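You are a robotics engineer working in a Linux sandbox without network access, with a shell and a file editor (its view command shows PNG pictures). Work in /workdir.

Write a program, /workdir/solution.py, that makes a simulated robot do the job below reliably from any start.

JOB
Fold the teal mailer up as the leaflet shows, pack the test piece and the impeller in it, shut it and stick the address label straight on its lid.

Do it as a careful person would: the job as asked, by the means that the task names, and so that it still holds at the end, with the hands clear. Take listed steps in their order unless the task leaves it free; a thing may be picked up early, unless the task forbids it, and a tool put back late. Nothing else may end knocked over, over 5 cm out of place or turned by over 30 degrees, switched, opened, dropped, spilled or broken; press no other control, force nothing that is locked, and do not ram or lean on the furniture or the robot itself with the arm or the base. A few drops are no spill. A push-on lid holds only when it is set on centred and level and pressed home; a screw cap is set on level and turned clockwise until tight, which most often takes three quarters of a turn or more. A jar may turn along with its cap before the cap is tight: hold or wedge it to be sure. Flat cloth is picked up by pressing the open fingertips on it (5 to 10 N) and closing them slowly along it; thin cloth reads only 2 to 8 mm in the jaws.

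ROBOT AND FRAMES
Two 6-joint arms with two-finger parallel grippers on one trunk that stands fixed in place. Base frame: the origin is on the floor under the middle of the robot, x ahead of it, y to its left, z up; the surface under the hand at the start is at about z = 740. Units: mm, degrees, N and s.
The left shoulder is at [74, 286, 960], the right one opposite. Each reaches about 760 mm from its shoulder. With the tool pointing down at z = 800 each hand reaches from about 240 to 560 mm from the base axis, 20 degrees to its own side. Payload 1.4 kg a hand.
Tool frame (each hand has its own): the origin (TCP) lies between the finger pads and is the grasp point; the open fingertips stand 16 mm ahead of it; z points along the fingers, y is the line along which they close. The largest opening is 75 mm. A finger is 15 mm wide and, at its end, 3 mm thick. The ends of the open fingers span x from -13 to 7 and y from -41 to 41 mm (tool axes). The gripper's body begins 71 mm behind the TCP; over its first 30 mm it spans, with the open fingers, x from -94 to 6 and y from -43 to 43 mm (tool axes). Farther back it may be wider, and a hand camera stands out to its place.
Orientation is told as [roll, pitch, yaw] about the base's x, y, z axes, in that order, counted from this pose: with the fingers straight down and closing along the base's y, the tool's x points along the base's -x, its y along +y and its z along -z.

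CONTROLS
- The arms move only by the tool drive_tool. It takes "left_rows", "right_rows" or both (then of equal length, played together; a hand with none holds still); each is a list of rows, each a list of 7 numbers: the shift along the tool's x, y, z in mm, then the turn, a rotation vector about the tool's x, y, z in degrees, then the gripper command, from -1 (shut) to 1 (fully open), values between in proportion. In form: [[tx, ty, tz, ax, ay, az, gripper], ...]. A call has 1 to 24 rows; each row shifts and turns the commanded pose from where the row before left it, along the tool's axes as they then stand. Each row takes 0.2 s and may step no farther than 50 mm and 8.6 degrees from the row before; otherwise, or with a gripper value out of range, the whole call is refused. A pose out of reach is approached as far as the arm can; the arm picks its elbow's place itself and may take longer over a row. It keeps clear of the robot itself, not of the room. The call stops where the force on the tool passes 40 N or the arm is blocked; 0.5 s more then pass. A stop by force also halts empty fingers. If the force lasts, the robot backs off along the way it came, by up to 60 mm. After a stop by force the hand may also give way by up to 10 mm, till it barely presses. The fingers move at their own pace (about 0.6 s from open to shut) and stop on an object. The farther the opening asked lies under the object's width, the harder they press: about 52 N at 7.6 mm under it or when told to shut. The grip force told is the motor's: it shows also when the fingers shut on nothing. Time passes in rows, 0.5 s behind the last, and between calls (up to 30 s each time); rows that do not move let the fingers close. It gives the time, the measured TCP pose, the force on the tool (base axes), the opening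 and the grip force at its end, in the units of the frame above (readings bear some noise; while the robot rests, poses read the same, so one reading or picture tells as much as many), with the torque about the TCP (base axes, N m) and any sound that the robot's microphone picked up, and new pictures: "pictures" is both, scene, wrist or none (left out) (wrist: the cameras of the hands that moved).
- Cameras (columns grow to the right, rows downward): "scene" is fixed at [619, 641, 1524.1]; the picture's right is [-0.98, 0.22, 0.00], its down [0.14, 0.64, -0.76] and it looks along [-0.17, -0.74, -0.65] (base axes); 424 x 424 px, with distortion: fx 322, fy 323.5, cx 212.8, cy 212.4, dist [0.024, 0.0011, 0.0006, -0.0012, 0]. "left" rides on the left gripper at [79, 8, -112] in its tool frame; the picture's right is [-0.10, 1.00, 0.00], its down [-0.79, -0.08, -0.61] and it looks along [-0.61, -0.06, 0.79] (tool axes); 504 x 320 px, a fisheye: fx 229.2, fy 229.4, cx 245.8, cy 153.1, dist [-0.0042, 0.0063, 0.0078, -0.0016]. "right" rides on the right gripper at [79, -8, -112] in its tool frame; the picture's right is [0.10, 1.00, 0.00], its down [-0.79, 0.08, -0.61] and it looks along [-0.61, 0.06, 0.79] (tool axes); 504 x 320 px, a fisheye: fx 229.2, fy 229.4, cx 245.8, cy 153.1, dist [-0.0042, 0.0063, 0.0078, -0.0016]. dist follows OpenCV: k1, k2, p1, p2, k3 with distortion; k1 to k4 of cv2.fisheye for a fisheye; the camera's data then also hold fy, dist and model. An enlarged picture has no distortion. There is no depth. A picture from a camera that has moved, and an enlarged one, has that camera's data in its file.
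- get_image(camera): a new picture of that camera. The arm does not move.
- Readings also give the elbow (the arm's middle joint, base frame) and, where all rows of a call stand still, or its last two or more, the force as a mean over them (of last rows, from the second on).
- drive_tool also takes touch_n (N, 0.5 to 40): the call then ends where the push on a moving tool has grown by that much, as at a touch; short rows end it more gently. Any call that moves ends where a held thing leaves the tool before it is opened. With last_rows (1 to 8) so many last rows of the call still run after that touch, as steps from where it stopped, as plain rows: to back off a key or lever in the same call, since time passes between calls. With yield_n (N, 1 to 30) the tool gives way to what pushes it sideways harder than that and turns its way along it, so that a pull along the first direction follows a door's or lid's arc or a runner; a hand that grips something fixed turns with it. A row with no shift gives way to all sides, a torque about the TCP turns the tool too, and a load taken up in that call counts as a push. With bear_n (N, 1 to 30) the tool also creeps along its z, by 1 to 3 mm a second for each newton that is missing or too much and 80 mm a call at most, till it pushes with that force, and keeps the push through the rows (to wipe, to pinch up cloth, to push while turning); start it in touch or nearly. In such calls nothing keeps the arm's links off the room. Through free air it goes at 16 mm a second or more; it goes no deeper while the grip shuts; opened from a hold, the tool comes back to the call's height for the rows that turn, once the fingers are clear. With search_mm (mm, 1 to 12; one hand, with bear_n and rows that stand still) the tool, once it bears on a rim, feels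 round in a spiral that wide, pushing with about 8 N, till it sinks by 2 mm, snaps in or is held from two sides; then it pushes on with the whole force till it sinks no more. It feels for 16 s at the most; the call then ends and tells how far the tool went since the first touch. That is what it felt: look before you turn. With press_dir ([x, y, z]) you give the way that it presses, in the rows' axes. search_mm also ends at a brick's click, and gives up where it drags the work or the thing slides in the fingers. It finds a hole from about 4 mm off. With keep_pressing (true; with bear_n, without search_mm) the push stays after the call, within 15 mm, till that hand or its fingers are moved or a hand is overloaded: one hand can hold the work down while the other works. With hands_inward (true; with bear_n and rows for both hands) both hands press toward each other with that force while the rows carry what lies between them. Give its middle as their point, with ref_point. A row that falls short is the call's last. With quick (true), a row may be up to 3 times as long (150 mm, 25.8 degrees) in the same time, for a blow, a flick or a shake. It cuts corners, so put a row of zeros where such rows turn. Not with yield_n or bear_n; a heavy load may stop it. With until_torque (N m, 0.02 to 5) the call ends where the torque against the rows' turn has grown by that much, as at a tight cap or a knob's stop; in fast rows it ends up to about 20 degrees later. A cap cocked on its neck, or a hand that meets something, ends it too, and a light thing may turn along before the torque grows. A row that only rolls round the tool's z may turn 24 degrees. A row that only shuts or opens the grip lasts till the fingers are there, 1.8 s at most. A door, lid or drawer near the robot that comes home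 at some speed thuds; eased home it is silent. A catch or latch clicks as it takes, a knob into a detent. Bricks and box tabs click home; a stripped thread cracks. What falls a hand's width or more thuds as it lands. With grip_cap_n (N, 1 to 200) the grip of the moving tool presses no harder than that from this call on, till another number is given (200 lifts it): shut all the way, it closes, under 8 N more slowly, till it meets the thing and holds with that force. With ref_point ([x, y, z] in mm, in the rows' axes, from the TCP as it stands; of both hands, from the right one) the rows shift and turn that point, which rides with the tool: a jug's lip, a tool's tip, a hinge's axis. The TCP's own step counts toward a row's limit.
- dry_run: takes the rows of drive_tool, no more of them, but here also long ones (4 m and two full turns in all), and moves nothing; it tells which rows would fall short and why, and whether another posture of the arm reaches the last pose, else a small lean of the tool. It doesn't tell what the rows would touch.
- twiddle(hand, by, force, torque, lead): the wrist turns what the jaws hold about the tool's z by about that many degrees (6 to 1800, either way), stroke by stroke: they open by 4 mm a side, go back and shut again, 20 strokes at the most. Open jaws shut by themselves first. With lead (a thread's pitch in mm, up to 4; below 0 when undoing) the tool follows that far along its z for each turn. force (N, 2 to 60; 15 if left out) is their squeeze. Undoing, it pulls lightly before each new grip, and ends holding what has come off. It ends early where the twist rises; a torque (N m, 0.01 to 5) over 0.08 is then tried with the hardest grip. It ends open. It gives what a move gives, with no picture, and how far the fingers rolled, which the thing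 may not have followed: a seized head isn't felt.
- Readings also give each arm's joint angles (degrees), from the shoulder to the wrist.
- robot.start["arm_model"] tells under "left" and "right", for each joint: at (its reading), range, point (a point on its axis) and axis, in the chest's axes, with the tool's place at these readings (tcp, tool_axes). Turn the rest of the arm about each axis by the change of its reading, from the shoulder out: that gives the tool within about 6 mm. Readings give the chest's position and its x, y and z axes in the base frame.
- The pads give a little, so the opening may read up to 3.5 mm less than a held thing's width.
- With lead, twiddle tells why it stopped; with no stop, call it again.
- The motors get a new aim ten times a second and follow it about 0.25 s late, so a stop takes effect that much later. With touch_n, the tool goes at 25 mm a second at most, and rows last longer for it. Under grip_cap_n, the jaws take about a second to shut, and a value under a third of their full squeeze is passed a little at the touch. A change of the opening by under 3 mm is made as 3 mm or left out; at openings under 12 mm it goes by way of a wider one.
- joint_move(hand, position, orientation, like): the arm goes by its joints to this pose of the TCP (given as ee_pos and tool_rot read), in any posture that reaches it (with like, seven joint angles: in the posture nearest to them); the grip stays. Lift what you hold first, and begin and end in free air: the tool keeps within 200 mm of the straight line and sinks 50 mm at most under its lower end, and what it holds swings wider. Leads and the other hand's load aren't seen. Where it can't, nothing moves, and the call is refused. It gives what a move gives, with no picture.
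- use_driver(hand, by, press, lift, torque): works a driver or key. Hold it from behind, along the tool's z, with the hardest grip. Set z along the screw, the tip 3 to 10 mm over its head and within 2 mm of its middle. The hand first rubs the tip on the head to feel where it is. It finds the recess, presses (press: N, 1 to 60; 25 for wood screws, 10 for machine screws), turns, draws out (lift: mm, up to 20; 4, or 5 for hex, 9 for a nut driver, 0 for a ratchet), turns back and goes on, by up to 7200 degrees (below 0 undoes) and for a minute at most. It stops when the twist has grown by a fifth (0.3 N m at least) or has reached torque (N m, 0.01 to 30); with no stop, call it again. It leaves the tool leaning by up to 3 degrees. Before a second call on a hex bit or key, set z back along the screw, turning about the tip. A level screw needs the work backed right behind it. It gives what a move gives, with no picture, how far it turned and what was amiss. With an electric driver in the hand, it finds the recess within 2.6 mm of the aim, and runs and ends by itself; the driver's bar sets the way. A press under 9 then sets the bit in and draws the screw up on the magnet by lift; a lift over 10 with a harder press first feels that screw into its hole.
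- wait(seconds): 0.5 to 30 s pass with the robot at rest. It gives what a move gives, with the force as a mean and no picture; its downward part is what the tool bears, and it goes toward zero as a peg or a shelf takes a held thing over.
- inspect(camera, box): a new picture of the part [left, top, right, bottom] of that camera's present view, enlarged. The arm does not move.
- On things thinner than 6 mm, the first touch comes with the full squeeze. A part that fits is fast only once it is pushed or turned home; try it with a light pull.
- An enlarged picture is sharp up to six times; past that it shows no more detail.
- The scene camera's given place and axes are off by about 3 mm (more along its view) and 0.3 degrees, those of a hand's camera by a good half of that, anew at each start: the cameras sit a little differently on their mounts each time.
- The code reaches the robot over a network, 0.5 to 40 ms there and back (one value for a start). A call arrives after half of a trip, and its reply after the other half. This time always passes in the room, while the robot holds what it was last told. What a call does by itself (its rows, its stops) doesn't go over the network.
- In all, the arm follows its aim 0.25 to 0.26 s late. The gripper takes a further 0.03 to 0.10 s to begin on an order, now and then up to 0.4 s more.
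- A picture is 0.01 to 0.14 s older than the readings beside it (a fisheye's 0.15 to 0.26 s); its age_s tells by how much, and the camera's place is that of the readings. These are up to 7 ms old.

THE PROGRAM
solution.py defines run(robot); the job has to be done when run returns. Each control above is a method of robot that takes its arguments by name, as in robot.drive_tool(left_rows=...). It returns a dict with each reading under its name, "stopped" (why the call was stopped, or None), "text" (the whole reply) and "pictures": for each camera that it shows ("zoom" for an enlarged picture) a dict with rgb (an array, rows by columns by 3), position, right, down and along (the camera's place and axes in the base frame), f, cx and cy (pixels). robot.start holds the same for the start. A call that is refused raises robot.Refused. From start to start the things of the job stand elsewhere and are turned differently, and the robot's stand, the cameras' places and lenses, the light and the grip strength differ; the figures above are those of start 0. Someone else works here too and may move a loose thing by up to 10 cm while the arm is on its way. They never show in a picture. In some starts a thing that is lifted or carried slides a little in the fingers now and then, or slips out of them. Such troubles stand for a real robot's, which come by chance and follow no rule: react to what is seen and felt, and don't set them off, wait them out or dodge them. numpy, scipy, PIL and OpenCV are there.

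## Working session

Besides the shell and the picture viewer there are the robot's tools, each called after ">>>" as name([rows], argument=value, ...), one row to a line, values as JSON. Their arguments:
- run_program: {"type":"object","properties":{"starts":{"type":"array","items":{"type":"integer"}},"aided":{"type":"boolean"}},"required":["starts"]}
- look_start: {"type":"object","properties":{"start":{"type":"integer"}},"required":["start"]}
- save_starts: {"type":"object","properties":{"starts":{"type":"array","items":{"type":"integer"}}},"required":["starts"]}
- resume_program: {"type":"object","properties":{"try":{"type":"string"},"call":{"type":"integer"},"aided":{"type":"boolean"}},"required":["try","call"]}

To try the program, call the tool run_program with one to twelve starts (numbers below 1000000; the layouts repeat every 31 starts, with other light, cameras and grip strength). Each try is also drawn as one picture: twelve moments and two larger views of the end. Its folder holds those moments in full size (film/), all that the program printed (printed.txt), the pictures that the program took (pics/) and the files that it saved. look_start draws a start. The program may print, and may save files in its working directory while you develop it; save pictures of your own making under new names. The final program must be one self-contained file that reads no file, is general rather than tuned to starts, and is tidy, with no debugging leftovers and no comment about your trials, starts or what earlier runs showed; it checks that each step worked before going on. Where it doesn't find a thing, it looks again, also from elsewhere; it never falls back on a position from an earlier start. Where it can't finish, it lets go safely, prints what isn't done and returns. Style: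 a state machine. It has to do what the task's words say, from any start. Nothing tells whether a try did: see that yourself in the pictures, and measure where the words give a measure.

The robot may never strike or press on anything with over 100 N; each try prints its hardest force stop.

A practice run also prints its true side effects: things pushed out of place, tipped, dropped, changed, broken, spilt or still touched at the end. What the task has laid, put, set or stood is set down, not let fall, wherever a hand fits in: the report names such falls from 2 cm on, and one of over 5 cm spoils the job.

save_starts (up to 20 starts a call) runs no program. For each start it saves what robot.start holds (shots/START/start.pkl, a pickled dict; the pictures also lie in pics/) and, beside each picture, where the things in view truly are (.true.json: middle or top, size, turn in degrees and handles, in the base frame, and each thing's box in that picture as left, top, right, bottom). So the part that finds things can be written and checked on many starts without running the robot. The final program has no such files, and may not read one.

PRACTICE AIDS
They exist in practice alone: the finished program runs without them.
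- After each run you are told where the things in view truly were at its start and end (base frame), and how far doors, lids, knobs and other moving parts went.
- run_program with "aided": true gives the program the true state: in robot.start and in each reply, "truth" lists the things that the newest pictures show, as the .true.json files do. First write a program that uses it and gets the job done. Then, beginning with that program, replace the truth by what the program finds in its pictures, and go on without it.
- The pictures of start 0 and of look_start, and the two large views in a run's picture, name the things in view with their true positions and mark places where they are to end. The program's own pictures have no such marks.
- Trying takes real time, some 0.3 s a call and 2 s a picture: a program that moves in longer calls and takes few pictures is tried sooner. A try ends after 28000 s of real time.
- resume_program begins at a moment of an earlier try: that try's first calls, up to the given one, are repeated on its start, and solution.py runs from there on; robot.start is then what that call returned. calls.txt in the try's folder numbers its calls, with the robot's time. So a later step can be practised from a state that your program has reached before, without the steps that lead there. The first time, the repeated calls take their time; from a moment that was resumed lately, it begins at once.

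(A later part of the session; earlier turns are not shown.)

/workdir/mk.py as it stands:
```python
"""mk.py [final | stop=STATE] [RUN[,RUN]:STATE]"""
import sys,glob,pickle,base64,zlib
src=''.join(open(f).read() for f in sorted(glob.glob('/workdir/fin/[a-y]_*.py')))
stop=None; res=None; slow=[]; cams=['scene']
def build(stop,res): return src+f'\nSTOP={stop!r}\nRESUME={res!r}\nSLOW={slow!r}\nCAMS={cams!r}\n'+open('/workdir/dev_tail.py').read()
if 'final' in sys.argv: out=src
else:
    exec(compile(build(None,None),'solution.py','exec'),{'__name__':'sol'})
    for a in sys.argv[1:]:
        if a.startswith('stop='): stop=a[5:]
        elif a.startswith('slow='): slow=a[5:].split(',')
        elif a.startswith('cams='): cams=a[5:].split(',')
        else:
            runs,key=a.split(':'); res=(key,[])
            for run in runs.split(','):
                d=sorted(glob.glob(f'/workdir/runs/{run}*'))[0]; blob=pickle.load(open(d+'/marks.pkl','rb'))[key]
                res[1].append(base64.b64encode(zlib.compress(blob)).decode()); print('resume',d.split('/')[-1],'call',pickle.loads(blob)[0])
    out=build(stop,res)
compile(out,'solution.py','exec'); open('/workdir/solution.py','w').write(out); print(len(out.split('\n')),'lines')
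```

```bash
cd /workdir && cat fin/j_sides.py fin/k_lid.py
```

```text
# ------------------------------------------------- the job: ears and sides

# For each ear: its end of the floor, and rows of its angle with the tool's heading, pitch and roll there.
EARS = {'back ear': (1, [(10, 76, 27, 92), (60, 54, 28, 105), (90, 38, 33, 135), (105, 38, 38, 165), (120, 44, 44, 195),
                         (135, 52, 49, 222), (165, 48, 50, 238)]),
        'front ear': (-1, [(-15, 72, 30, 95), (15, 64, 31, 95), (75, 62, 33, 105), (105, 66, 37, 158), (135, 86, 38, 167), (154, 98, 39, 168)])}


def wall_grip(m, angle, down=0, torque=0):
    """The right hand holding the front wall at that angle, leaning away from the left side."""
    (c, s), (cl, sl) = cs(angle), cs(32)
    up = np.array([0, -c, s])
    return Way(m.point(*[38, -56.5, 1.5] + 28 * up), m.axes @ frame(-sl * EX - cl * up, cl * EX - sl * up),
               force=-down * EZ, torque=-torque * m.axes[:, 0])


def astride(m, side, pitch, lean):
    """Tool axes that point inward at pitch and lean toward the lid, with the jaws across that side's crease."""
    (c, s), (cl, sl) = cs(pitch), cs(lean)
    inward = np.array([-side * c, 0, -s])
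    return m.axes @ frame(cl * inward + sl * EY, sl * inward - cl * EY)


def tilted(m, side, tilt, up=0):
    """The mailer standing on its crease at that side, with the other side lifted."""
    return m.but(roll=side * tilt, z=TABLE + 93.3 * cs(tilt)[1] + up)


def side_grip(m, side, down=0, outward=0):
    """A hand holding the ear tips or the finished wall at that side."""
    return Way(m.point(side * 90, -3, 14), astride(m, side, 90, 25), force=m.axes @ [-side * outward, 0, -down])


def side_wall(side, *angles):
    return {panel + SIGN[side]: angle for panel, angle in zip(('outer', 'top', 'inner'), angles)}


class Folding(Creasing):
    """Turns the ears in and rolls the side walls over them."""

    def survey(self, side, **sigma):
        """Measure the mailer with the camera of the free hand at that side."""
        m = self.mailer
        self.face(HAND[side], m.point(20 * side, 10, 50), m['yaw'] + 90 + 50 * side, 45, 300)
        self.measure(dict(PLACE, **sigma), HAND[side], 'scene')

    def take(self):
        """The right hand stands the front wall up and moves the mailer to its place."""
        self.aside('left')
        self.survey(1, front=8, back=6, lid=3, flap=3)
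        m, goal = self.mailer, self.folding_place()
        way = wall_grip(m, m['front'])
        self.travel('right', way.back(85, 36))
        self.go({'right': [way.back(40), way, *way.jaws(0)]})
        self.holds_card('right', 'front wall')
        self.go({'right': [*(wall_grip(m, angle, 12, 0.0065 * (angle - m['front']))
                             for angle in np.linspace(m['front'], 84, 5)[1:]),
                           wall_grip(goal, 84, 3, 0.2), wall_grip(goal, 84, 12, 0.2)]})
        self.suppose(x=goal['x'], y=goal['y'], yaw=goal['yaw'], front=84)

    def fold_ear(self, side, ear):
        """Push an ear round with the shut fingers, so far that it springs back to square."""
        m, hand, name, (end, rows) = self.mailer, HAND[side], ear + SIGN[side], EARS[ear]
        angles, *aims = zip(*rows)

        def at(angle, load=1.0, radius=43):
            R, t = m.but(**{name: angle}).frames()[name]
            aim = m.aimed(side, *(np.interp(angle, angles, values) for values in aims))
            return Way(R @ [side * (90 + radius), end * 76.5, -3.5] + t, aim,
                       force=load * crease_moment(angle, 58) * 850 / radius * R[:, 2])

        behind = at(min(m[name], 0) - 22 - 7 * end, radius=52)
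        self.travel(hand, behind.back(42, 0))
        self.go({hand: [behind, *map(at, np.linspace(0, angles[-1], 12))]}, step=14, turn=7)
        self.wait(2)
        self.go({hand: [at(angles[-1] - 6).free(), at(angles[-1]).back(105)]})
        self.suppose(**{name: 90})

    def fold_ears(self, side):
        self.survey(side, front=5, back=5, lid=3, flap=3, **{ear + SIGN[side]: 10 for ear in EARS})
        for ear in EARS:
            self.fold_ear(side, ear)

    def pull_upright(self):
        """The left hand pulls the back wall upright by its ear."""
        m = self.mailer

        def at(angle, pull=0):
            turn = rot(EX, angle - 90)
            arm = turn @ [-89, -38.5, 34.5]
            return Way(m.point(*arm + [0, 56.5, 1.5]), m.axes @ turn @ m.axes.T @ astride(m, -1, 90, 41),
                       force=pull * m.axes @ unit(np.cross(EX, arm)))

        way = at(m['back'])
        self.travel('left', way.back(65, 34))
        self.go({'left': [way.back(20), way, *way.jaws(0)], 'right': [wall_grip(m, 90, 10, 0.23)]})
        self.holds_card('left', 'back ear')
        self.go({'left': [*(at(angle, 3) for angle in np.linspace(m['back'], 93, 5)[1:]), at(93, 5)]}, step=7)
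        self.go({'left': [at(90), *at(90).jaws(26, 2), at(90).back(60)]})
        self.suppose(front=90)

    def clasp(self):
        """The left hand takes the tips of both left ears, which holds the front and the back wall up."""
        self.survey(-1, front=4, back=6, lid=3, flap=3)
        self.pull_upright()
        self.survey(-1, front=4, back=6, lid=3, flap=3)
        m = self.mailer
        way = side_grip(m, -1)
        first = way.free(m.axes @ [0, -0.73, -0.79] * (m['back'] - 91), 30)
        self.travel('left', first.back(90, 30))
        self.go({'left': [first.back(25), first]})
        self.go({'left': first.jaws(0, 6)}, grip_cap_n=7)
        self.holds_card('left', 'pair of ears')
        self.go({'left': [way.but(force=m.axes @ [0, -0.3, -0.95] * pull) for pull in (3, 6)]}, step=4)
        self.go({'left': [*self.arms['left'].way.jaws(0), side_grip(m, -1, 5)]}, grip_cap_n=200)
        way = wall_grip(m, 90)
        self.go({'right': [way, *way.jaws(30, 2), way.back(70)]})
        self.suppose(back=90)

    def raise_side(self, side):
        """The holding hand tilts the mailer, so that a finger gets under the side and can stand it up."""
        m, hand, holder = self.mailer, HAND[side], HAND[-side]

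        def at(angle, radius, pitch, tilt=0, under=3):
            (c, s), push = cs(angle), crease_moment(angle - tilt, 117) * 1000 / radius
            crease = tilted(m, -side, tilt).point(side * 93.3, 0, 1.5)
            return Way(crease + m.axes @ [side * (radius * c + under * s), 0, radius * s - under * c],
                       astride(m, side, pitch, 30), force=m.axes @ [-side * push * s, 0, push * c])

        def held(tilt, up):
            return side_grip(tilted(m, -side, tilt, up), -side)

        self.travel(hand, at(24, 175, 30, 24, 10).free(gap=0))
        self.go({holder: [side_grip(m, -side, 2), held(8, 2), held(24, 3)]})
        self.go({hand: [at(24, 150, 28, 24, 24), at(24, 98, 26, 24, 18)]}, step=25)
        self.go({hand: [at(32, 95, 26, 22), at(42, 90, 26, 13), at(52, 86, 28, 4), at(62, 85, 26), at(74, 85, 22), at(88, 88, 22)],
                 holder: [held(22, 3), held(13, 2), held(4, 1), *(side_grip(m, -side, 8, pull) for pull in (0, 1, 2))]}, step=12)
        self.suppose(**side_wall(side, 88, 5, 4))

    def roll(self, side, again):
        """One finger keeps the outer wall up while the other turns the inner wall over and down."""
        m, hand, holder = self.mailer, HAND[side], HAND[-side]

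        def at(pitch, gap, z, push, down, x=96, y=0, lean=30, upper=False):
            return Way(m.point(side * x, y, z), astride(m, side, pitch, lean), gap, m.axes @ [-side * push, 0, -down],
                       finger(astride(m, side, 22, 30), EZ if upper else -EZ, gap))

        def held(outward):
            return side_grip(m, -side, 8, outward)

        if again:
            self.travel(hand, at(24, 48, 45, 0, 0, x=190))
            self.go({hand: [at(24, 48, 30, 0, 0, x=145), at(22, 48, 36, 2, 0, x=124), at(22, 48, 44, 3, 0, x=108)]}, step=12)
        else:
            self.go({hand: [at(22, gap, 90, 2, 0, x=97, upper=True) for gap in (12, 24, 36, 48, 48)]})
        self.go({hand: [at(22, 48, 47, 4, 0), at(35, 48, 46, 4.5, 1), at(60, 48, 44, 4, 2, y=-4),
                        at(90, 48, 40, 2, 3, y=-12, lean=26), at(90, 42, 36, 1, 4, y=-12, lean=24),
                        *(at(90, gap, z, 0, 5, y=-z / 3, lean=22) for gap, z in ((37, 30), (33, 21), (29, 14), (20, 14)))],
                 holder: [held(pull) for pull in (4, 4, 4, 2, 0)]}, turn=7)
        # A hard pinch scrapes the tabs over the floor to their slots; a lighter one slides down and takes them in.
        way = Way(m.point(side * 90, -4, 14), astride(m, side, 90, 22))
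        along = way.R[:, 2]
        self.go({hand: way.jaws(11, 2) + way.jaws(0, 4)})
        self.go({hand: way.jaws(0) + [way.but(depth * along, force=push * along)
                                      for depth, push in ((2, 12), (5, 20), (8, 26), (8, 26))]}, step=4, grip_cap_n=12)
        self.go({hand: [way, *way.jaws(30), way.back(80)]}, grip_cap_n=200)
        self.suppose(**side_wall(side, 90, 80, 100))

    def seat(self, side):
        """Press on the wall's top till its tabs click into the floor."""
        m, hand = self.mailer, HAND[side]
        way = Way(m.point(side * 88, 0, 66), m.aimed(side, 20, 75, 270))
        self.travel(hand, way.free(40 * EZ, 0))
        self.go({hand: [way.free(5 * EZ)]})
        for push in (8, 14, 20, 26):
            self.go({hand: [way.but(force=push * unit(way.R[:, 2] - 0.5 * EZ))]})
            if 'click' in self.heard or self.arms[hand].tip()[2] < way.tip[2] - 8:
                break
        self.go({hand: [way, way.free(45 * EZ)]})

    def close_side(self, side):
        self.heard = ''
        self.survey(side, front=3, back=4, lid=3, flap=3)
        self.raise_side(side)
        self.measure(dict(x=4, y=4, yaw=2, back=3, **{'outer' + SIGN[side]: 4}), HAND[side], 'scene')
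        if self.rather(side_wall(side, 10, 0, 0), side_wall(side, 15, 60, 10)):
            raise Snag('the side has not come up')
        for attempt in range(4):
            self.roll(side, attempt > 0)
            if 'click' not in self.heard:
                self.survey(side, back=3, lid=3)
                if not self.rather(side_wall(side, 50, 55, 62)):
                    self.seat(side)
            if 'click' in self.heard:
                return self.suppose(**side_wall(side, 90, 90, 90))
            self.suppose(**side_wall(side, 50, 55, 62))
        raise Snag(f'the {HAND[side]} wall does not click home')

    def hand_over(self):
        """The right hand takes the finished wall, and the left one lets go."""
        way = side_grip(self.mailer, 1)
        self.travel('right', way.back(90, 30))
        self.go({'right': [way.back(25), way, *way.jaws(0, 2), side_grip(self.mailer, 1, 6)]})
        if not 4 < self.arms['right'].opening < 16:
            raise Snag('the right wall is not in the jaws')
        self.release('left')

    def release(self, hand):
        way = self.arms[hand].way.free()
        self.go({hand: [way, *way.jaws(30, 2), way.back(85)]})


# ------------------------------------------ the job: packing and shutting

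LID_TOP = 66


def contents(view, m):
    """The parts that are seen in the open mailer, each with its place along the mailer's x."""
    xs, ys = np.arange(-84, 85, 3.0), np.arange(-54, 55, 3.0)
    pixels = view.pixels(np.array([[m.point(x, y, 16) for y in ys] for x in xs]))
    red, blue = (view.sample(view.rgb[..., c], pixels) + 5 for c in (0, 2))
    other, warm = view.sample(view.evidence('teal'), pixels) < -0.5, red > 1.3 * blue
    found = {}
    for name, mark in zip(PARTS, (other & ~warm, other & warm)):
        share = cv2.filter2D(mark.astype('f4'), -1, ring(0, 27, 3), borderType=cv2.BORDER_CONSTANT)
        if share.max() > 0.4:
            found[name] = xs[np.argmax(share.max(1))]
    return found


def lid_edge(m, side, x, inward=0, gap=None, force=NOUGHT, outer=0):
    """A hand with its jaws across that side of the lid; outer is the distance to the fingertip that is meant."""
    (R, t), (c, s) = m.frames()['lid'], cs(np.interp(x, (62, 95), (20 - 12 * side, 33)))
    axes = frame([-side * c, -s, 0], [side * s, -c, 0])
    return Way(R @ [side * x, 176, 1.5 + inward] + t, R @ axes, gap, R @ force,
               (1, np.sign(axes[2, 1]) * outer, 16))


def over_corner(m, lid, lean=15):
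    """Tool axes for the left hand astride the corner between lid and flap."""
    return m.aimed(-1, 0, 123 - lid, -90) @ rot(EY, -lean)


def corner_grip(m, lid, gap=None, force=NOUGHT):
    R, t = m.but(lid=lid).frames()['lid']
    return Way(R @ [0, 229, 1.5] + t + 31 * over_corner(m, lid, 0)[:, 2], over_corner(m, lid), gap, m.axes @ force)


class Packing(Folding):
    """Puts the parts in, turns the wings and the flap in, and shuts the lid."""

    def bring_near(self):
        """The right hand moves the folded mailer to where it is packed."""
        goal = self.packing_place()
        self.aside('left')
        self.go({'right': [side_grip(self.mailer, 1, 1), side_grip(goal, 1, 1)]}, step=15)
        self.suppose(x=goal['x'], y=goal['y'], yaw=goal['yaw'])
        self.release('right')

    def look_in(self):
        m = self.mailer
        self.face('left', m.point(0, 0, 30), m['yaw'] + 80, 72, 300)
        self.measure(dict(PLACE, lid=4, flap=4), 'left', 'scene')
        return contents(self.views[0], self.mailer)

    def pack(self, name):
        self.aside('right')
        inside = self.look_in()
        if name in inside:
            return
        if not self.grips(name, [62], [180]):
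            self.park(name)
        grips = self.grips(name, [62], [180])
        if not grips:
            raise Snag(f'the {name} is out of reach')
        self.pick(name, grips[0])
        m, x = self.mailer, 28
        for other in inside.values():
            x = np.clip(other - np.copysign(61, other), -45, 45)
        way = Way(m.point(x, -6, 8), m.aimed(-1, 0, 62, 180))
        above = [way.free(m.axes @ shift) for shift in ((0, -34, 92), (0, -6, 62))]
        self.put(name, above, way, 60, above[::-1])
        if name not in self.look_in():
            raise Snag(f'the {name} is not in the mailer')

    def fold_wing(self, side):
        """While the other hand holds the lid, one finger turns the wing in; then the jaws press it flat."""
        m, hand, holder = self.mailer, HAND[side], HAND[-side]
        hold = self.arms[holder].way.free()

        def at(angle, gap=58, radius=42):
            (c, s), push = cs(angle), crease_moment(angle, 101) * 850 / radius
            return lid_edge(m, side, 82.2 + radius * c + 4 * s, radius * s - 4 * c, gap,
                            (-side * push * s, 0, push * max(c, 0)), gap / 2 + 1.5)

        start = lid_edge(m, side, 157, -20, 58, outer=30.5)
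        if self.arms[hand].opening < 10 and norm(self.arms[hand].tip() - lid_edge(m, side, 60).tip) < 20:
            self.go({hand: [*self.arms[hand].way.jaws(24, 2), lid_edge(m, side, 95), lid_edge(m, side, 155),
                            lid_edge(m, side, 155, -20, outer=13.5), start]})
        else:
            self.travel(hand, start)
        path = [at(angle) for angle in (-22, 0, 22, 45, 68, 90, 105)]
        self.go({hand: path, holder: [hold.but(force=-way.force) for way in path]}, step=14)
        self.go({hand: [at(120, 48), at(135, 40), lid_edge(m, side, 57, 10, 28), lid_edge(m, side, 59, 5, 16),
                        *lid_edge(m, side, 60, 1.5).jaws(0, 4)], holder: [hold]}, step=14)
        if not 3.5 < self.arms[hand].opening < 12:
            raise Snag(f'the {hand} wing is not in the jaws')
        self.suppose(**{'wing' + SIGN[side]: 175})

    def fold_wings(self):
        self.survey(-1, lid=4, flap=4, **{'wing' + sign: 5 for sign in SIGN.values()})
        m = self.mailer
        self.travel('right', lid_edge(m, 1, 160, gap=44))
        self.go({'right': [lid_edge(m, 1, 95), lid_edge(m, 1, 60), *lid_edge(m, 1, 60).jaws(0)]})
        self.holds_card('right', 'lid')
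        self.fold_wing(-1)
        self.fold_wing(1)
        self.go({'left': [*self.arms['left'].way.jaws(24, 2), lid_edge(m, -1, 90, 2), lid_edge(m, -1, 140, 15)]})
        self.suppose(**{'wing-': 100})

    def fold_flap(self):
        """With the lid half down, one finger turns the flap in and the jaws take the corner."""
        m, right = self.mailer, self.arms['right']
        self.go({'right': [lid_edge(m.but(lid=lid), 1, 60, 1.5) for lid in np.linspace(m['lid'], 42, 4)[1:]]})
        self.suppose(lid=42)
        self.survey(-1, lid=4, flap=4)
        m, hold = self.mailer, right.way

        def at(angle):
            (R, t), axes = m.but(flap=angle).frames()['flap'], over_corner(m, m['lid'])
            push = 0, np.interp(angle, (30, 60), (0.8, 0)), np.interp(angle, (0, 15, 95), (0, 3.6, 5))
            return Way(R @ [0, 273, -2] + t, axes, 68, R @ push, finger(axes, -m.axes[:, 1], 71))

        path = [at(angle) for angle in np.linspace(m['flap'], 95, 8)]
        self.travel('left', path[0].free(45 * EZ, 68))
        self.go({'left': [path[0].free(10 * EZ)]})
        self.go({'left': path, 'right': [hold.but(force=-way.force * [1, 1, 0]) for way in path]}, step=12)
        if norm(self.arms['left'].tip() - path[-1].tip) > 18:
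            raise Snag('the flap does not turn in')
        self.go({'left': [corner_grip(m, m['lid'], 54, (0, 2, -2))], 'right': [right.way.but(force=0.3 * right.way.force)]})
        self.go({'left': corner_grip(m, m['lid'], force=-EZ).jaws(30, 6)}, grip_cap_n=15)
        if not 33 < self.arms['left'].opening < 50:
            raise Snag('the corner of the lid is not in the jaws')
        self.go({'right': [hold, *hold.jaws(22, 2), lid_edge(m, 1, 95, 2), lid_edge(m, 1, 135, 5)]})
        self.suppose(flap=100, **{'wing+': 100})

    def shut(self):
        """Lead the flap in behind the front wall, and press the lid down."""
        m = self.mailer

        def at(lid, gap, push=3):
            (R, t), axes = m.but(lid=lid).frames()['lid'], over_corner(m, 64)
            return Way(R @ [0, 192, 0] + t, axes, gap, push * R[:, 2], finger(axes, m.axes[:, 1], gap))

        self.go({'left': [corner_grip(m, lid, force=-2 * EZ) for lid in (50, 57, 64)]})
        self.go({'left': [at(65, 44), at(66, 52), at(68, 60), at(70, 66)]}, grip_cap_n=200)
        self.go({'left': [at(78, 66, 4), at(86, 66, 5), at(90, 66, 6), at(90, 66, 10)]})
        down = self.arms['left'].tip()[2] < TABLE + LID_TOP + 3
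        self.go({'left': [at(90, 66, 0), at(90, 66, 0).free(60 * EZ)]})
        self.suppose(lid=90, flap=90, **{'wing' + sign: 90 for sign in SIGN.values()})
        self.survey(-1)
        if not down or self.rather(dict(lid=54, flap=16), dict(lid=70, flap=100)):
            raise Snag('the lid has not gone home')
```

```bash
cd /workdir && cat fin/l_label.py fin/y_run.py; python3 mk.py
```

```text
# ------------------------------------------------------ the job: the label

LABEL_SPOT = (25, 2)        # the middle of the label on the lid, as the leaflet shows it


def label_hold(slant, flip):
    """Tool axes, given in the label's axes, for a grip on its barcode end."""
    along = rot(EZ, slant) @ EY
    return frame(along, np.cross(flip * EZ, along))


def peeling(label, hold, bend):
    """Way points that hook a finger under the overhang, and those that shut the jaws and peel the label off."""
    R, wide = label.axes @ rot(EX, -bend) @ hold, min(29 / cs(bend)[0], 75)
    low = min(13, wide * cs(bend)[0] - 10)

    def at(y, z, gap):
        return Way(label.point(0, y, z), R, gap, at=finger(R, -EZ, gap))

    y, z = -19.5 - 9 * cs(bend)[0], 9 * cs(bend)[1]
    return ([at(-52, 60, wide), at(-53, 0, wide), at(-42, -low, wide)],
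            [at(-35, 2 - low, wide), at(-32, -4, wide), at(-29, 3, wide),
             *(at(y, z, gap) for gap in [*np.linspace(wide, 13, 7), 0, 0, 0])],
            [at(-19, 18, 0), at(-12, 32, 0), at(0, 55, 0), at(3, 75, 0), at(3, 95, 0)])


def laying(place, hold, y, z, gap=None):
    """The right hand with the label, far end down, over the place where it is to lie."""
    return Way(place.point(0, y, z), place.axes @ rot(EX, -32) @ hold, gap)


class Job(Packing):
    """Turns the shut mailer to the right hand and puts the label on."""

    hold = None

    def label_place(self):
        return Label(**dict(zip('xyz', self.mailer.point(*LABEL_SPOT, LID_TOP))), yaw=self.mailer['yaw'])

    def turn(self):
        """Take the mailer between the fingertips of both hands and slide it round."""
        goal = Mailer(x=460, y=self.packing_place()['y'], yaw=-50)

        def at(side, share, out=0, up=0, squeeze=0):
            m = self.mailer.but(**{key: (1 - share) * self.mailer[key] + share * goal[key] for key in PLACE})
            return Way(m.point(side * (97 + out), 0, 42 + up), m.aimed(side, 55 - 0.8 * side * (90 + m['yaw']), 50, 180),
                       0, m.axes @ EX * -side * squeeze)

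        for _ in range(4):
            if norm(self.mailer.origin - goal.origin) < 25 and abs(self.mailer['yaw'] - goal['yaw']) < 8:
                return
            for side in (-1, 1):
                self.travel(HAND[side], at(side, 0, 30, 70))
            self.go({hand: [at(side, 0, 15), at(side, 0), *(at(side, share, squeeze=6) for share in np.linspace(0, 1, 5)),
                            at(side, 1), at(side, 1, 15), at(side, 1, 30, 70)] for side, hand in HAND.items()}, step=14)
            self.suppose(**{key: goal[key] for key in PLACE})
            self.survey(-1)
        raise Snag('the mailer cannot be turned')

    def peel(self):
        """Take the label by its overhang, in the grip that suits both the feeder and the lid."""
        arm, place = self.arms['right'], self.label_place()
        self.aside('left')
        self.find_feeder(self.things['label'].origin)
        label = self.things['label']

        def merit(grip):
            slant, flip, bend = grip
            hold = label_hold(slant, flip)
            hook, _, lift = peeling(label, hold, bend)
            room = min(min(arm.ease(way), self.clearance('right', way, ('feeder', 'label', 'mailer')))
                       for way in (*hook, *lift[::4], laying(place, hold, -13, 65), laying(place, hold, -60, 14)))
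            return min(room, 14) - abs(slant) / 15 - abs(bend - 53) / 5

        slant, flip, bend = grip = max(itertools.product(range(-45, 46, 15), (1, -1), (45, 55, 65, 72)), key=merit)
        if merit(grip) < -5:
            raise Snag('the label is out of reach')
        self.hold = label_hold(slant, flip)
        hook, close, lift = peeling(label, self.hold, bend)
        self.travel('right', hook[0])
        self.go({'right': hook[1:]}, step=12)
        self.go({'right': close}, step=4)
        self.go({'right': lift}, step=8)
        arm.load = np.array([[*[1, 0, 16] + np.array([x, y, 0]) @ self.hold, 12] for x in (-20, 20) for y in (10, 35, 62)])

    def aim_label(self):
        """Hold the label over the lid; gives the place to lay it at, allowing for how it sits in the jaws."""
        aim = place = self.label_place()
        self.travel('right', laying(aim, self.hold, -13, 100))
        self.face('left', place.point(0, 10, 20), place['yaw'] - 10, 65, 240)
        for _ in range(3):
            self.go({'right': [laying(aim, self.hold, -13, 62)]})
            self.measure(dict(x=4, y=4, yaw=2), 'left', 'scene')
            place = self.label_place()
            label = aim.but(pitch=-37, **dict(zip('xyz', self.arms['right'].tip() + aim.axes @ rot(EX, -37) @ EY * 27.5)))
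            label = label.but(yaw=place['yaw'])
            label, _, seen = fit(label, self.views, dict(x=5, y=5, z=4, yaw=6, pitch=4))
            if seen < 0.4:
                raise Snag('the label is not in the jaws')
            turn = wrap(place['yaw'] - label['yaw'])
            shift = (place.point(0, 45, 0) - label.point(0, 45, 0)) * [1, 1, 0]
            x, y, _ = aim.point(0, 45, 0) + shift - rot(EZ, aim['yaw'] + turn) @ EY * 45
            aim = aim.but(x=x, y=y, yaw=aim['yaw'] + turn)
            if abs(turn) < 1.5 and norm(shift) < 3:
                break
        return aim

    def dab(self, x, y, pitch=70):
        """Way points that press on the label at that point of it."""
        way = Way(self.label_place().point(x, y, -2), self.mailer.aimed(-1, 95, pitch, 180), 0)
        return [way.free(12 * EZ), way, *[way.but(force=8 * unit(way.R[:, 2] - 2 * EZ))] * 2, way, way.free(12 * EZ)]

    def stick(self):
        """Lay the label down, far end first, and let go of it while the left hand presses on that end."""
        aim, press = self.aim_label(), self.dab(0, 30, 48)

        def at(y, z, gap=None):
            return laying(aim, self.hold, y, z, gap)

        self.travel('left', press[0].free(45 * EZ))
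        self.arms['right'].load = np.zeros((0, 4))
        self.go({'right': [at(-13, 50), at(-14, 44), at(-20, 32), at(-26, 20), at(-28.5, 10), at(-29, 6)]}, step=4)
        self.go({'left': press[:4]}, step=15)
        self.go({'right': [*at(-29, 12).jaws(12, 2), at(-39, 12), at(-54, 14)]}, step=4)
        self.go({'right': [at(-75, 40)]})
        self.go({'left': [*press[4:], press[-1].free(30 * EZ)]})

    def smooth(self):
        """Press the label on all over, and see that it lies straight."""
        self.aside('right')
        path = [way for y in (38, 19, 0, -19, -38) for x in (-17, 17) for way in self.dab(x, y)]
        self.travel('left', path[0].free(30 * EZ))
        self.go({'left': [*path, path[-1].free(30 * EZ)]})
        self.face('left', self.label_place().origin, self.mailer['yaw'], 80, 260)
        self.measure(PLACE, 'left', 'scene')
        place = self.label_place()
        label, _, seen = fit(place.but(z=place['z'] - 1), self.views, dict(x=8, y=8, yaw=5))
        if seen < 0.5 or abs(wrap(label['yaw'] - place['yaw'])) > 5 or norm(label.origin - place.origin) > 15:
            raise Snag('the label does not lie straight on the lid')

    def finish(self):
        for hand in SIDE:
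            self.aside(hand)


# The states in their order, each with the one to go on from after a snag.
STATES = {
    ('calibrate',): ('calibrate',),
    ('find_things',): ('find_things',),
    ('park', 'test piece'): ('park', 'test piece'),
    ('park', 'impeller'): ('park', 'impeller'),
    ('lay_out',): ('lay_out',),
    ('crease_back',): None,
    ('bring_round',): None,
    ('take',): None,
    ('fold_ears', -1): None,
    ('clasp',): None,
    ('fold_ears', 1): None,
    ('close_side', 1): None,
    ('hand_over',): None,
    ('close_side', -1): None,
    ('bring_near',): None,
    ('pack', 'test piece'): ('pack', 'test piece'),
    ('pack', 'impeller'): ('pack', 'impeller'),
    ('fold_wings',): None,
    ('fold_flap',): None,
    ('shut',): None,
    ('turn',): ('turn',),
    ('peel',): None,
    ('stick',): None,
    ('smooth',): None,
    ('finish',): None,
}


def machine(job, state):
    following, snags = dict(zip(STATES, list(STATES)[1:])), dict.fromkeys(STATES, 0)
    while state:
        try:
            getattr(job, state[0])(*state[1:])
            state = following.get(state)
        except Snag as snag:
            print(f'{state[0]}: {snag}')
            job.let_go()
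            snags[state] += 1
            state = STATES[state] if snags[state] < 4 else None


def run(robot):
    machine(Job(robot), ('calibrate',))
2082 lines
```

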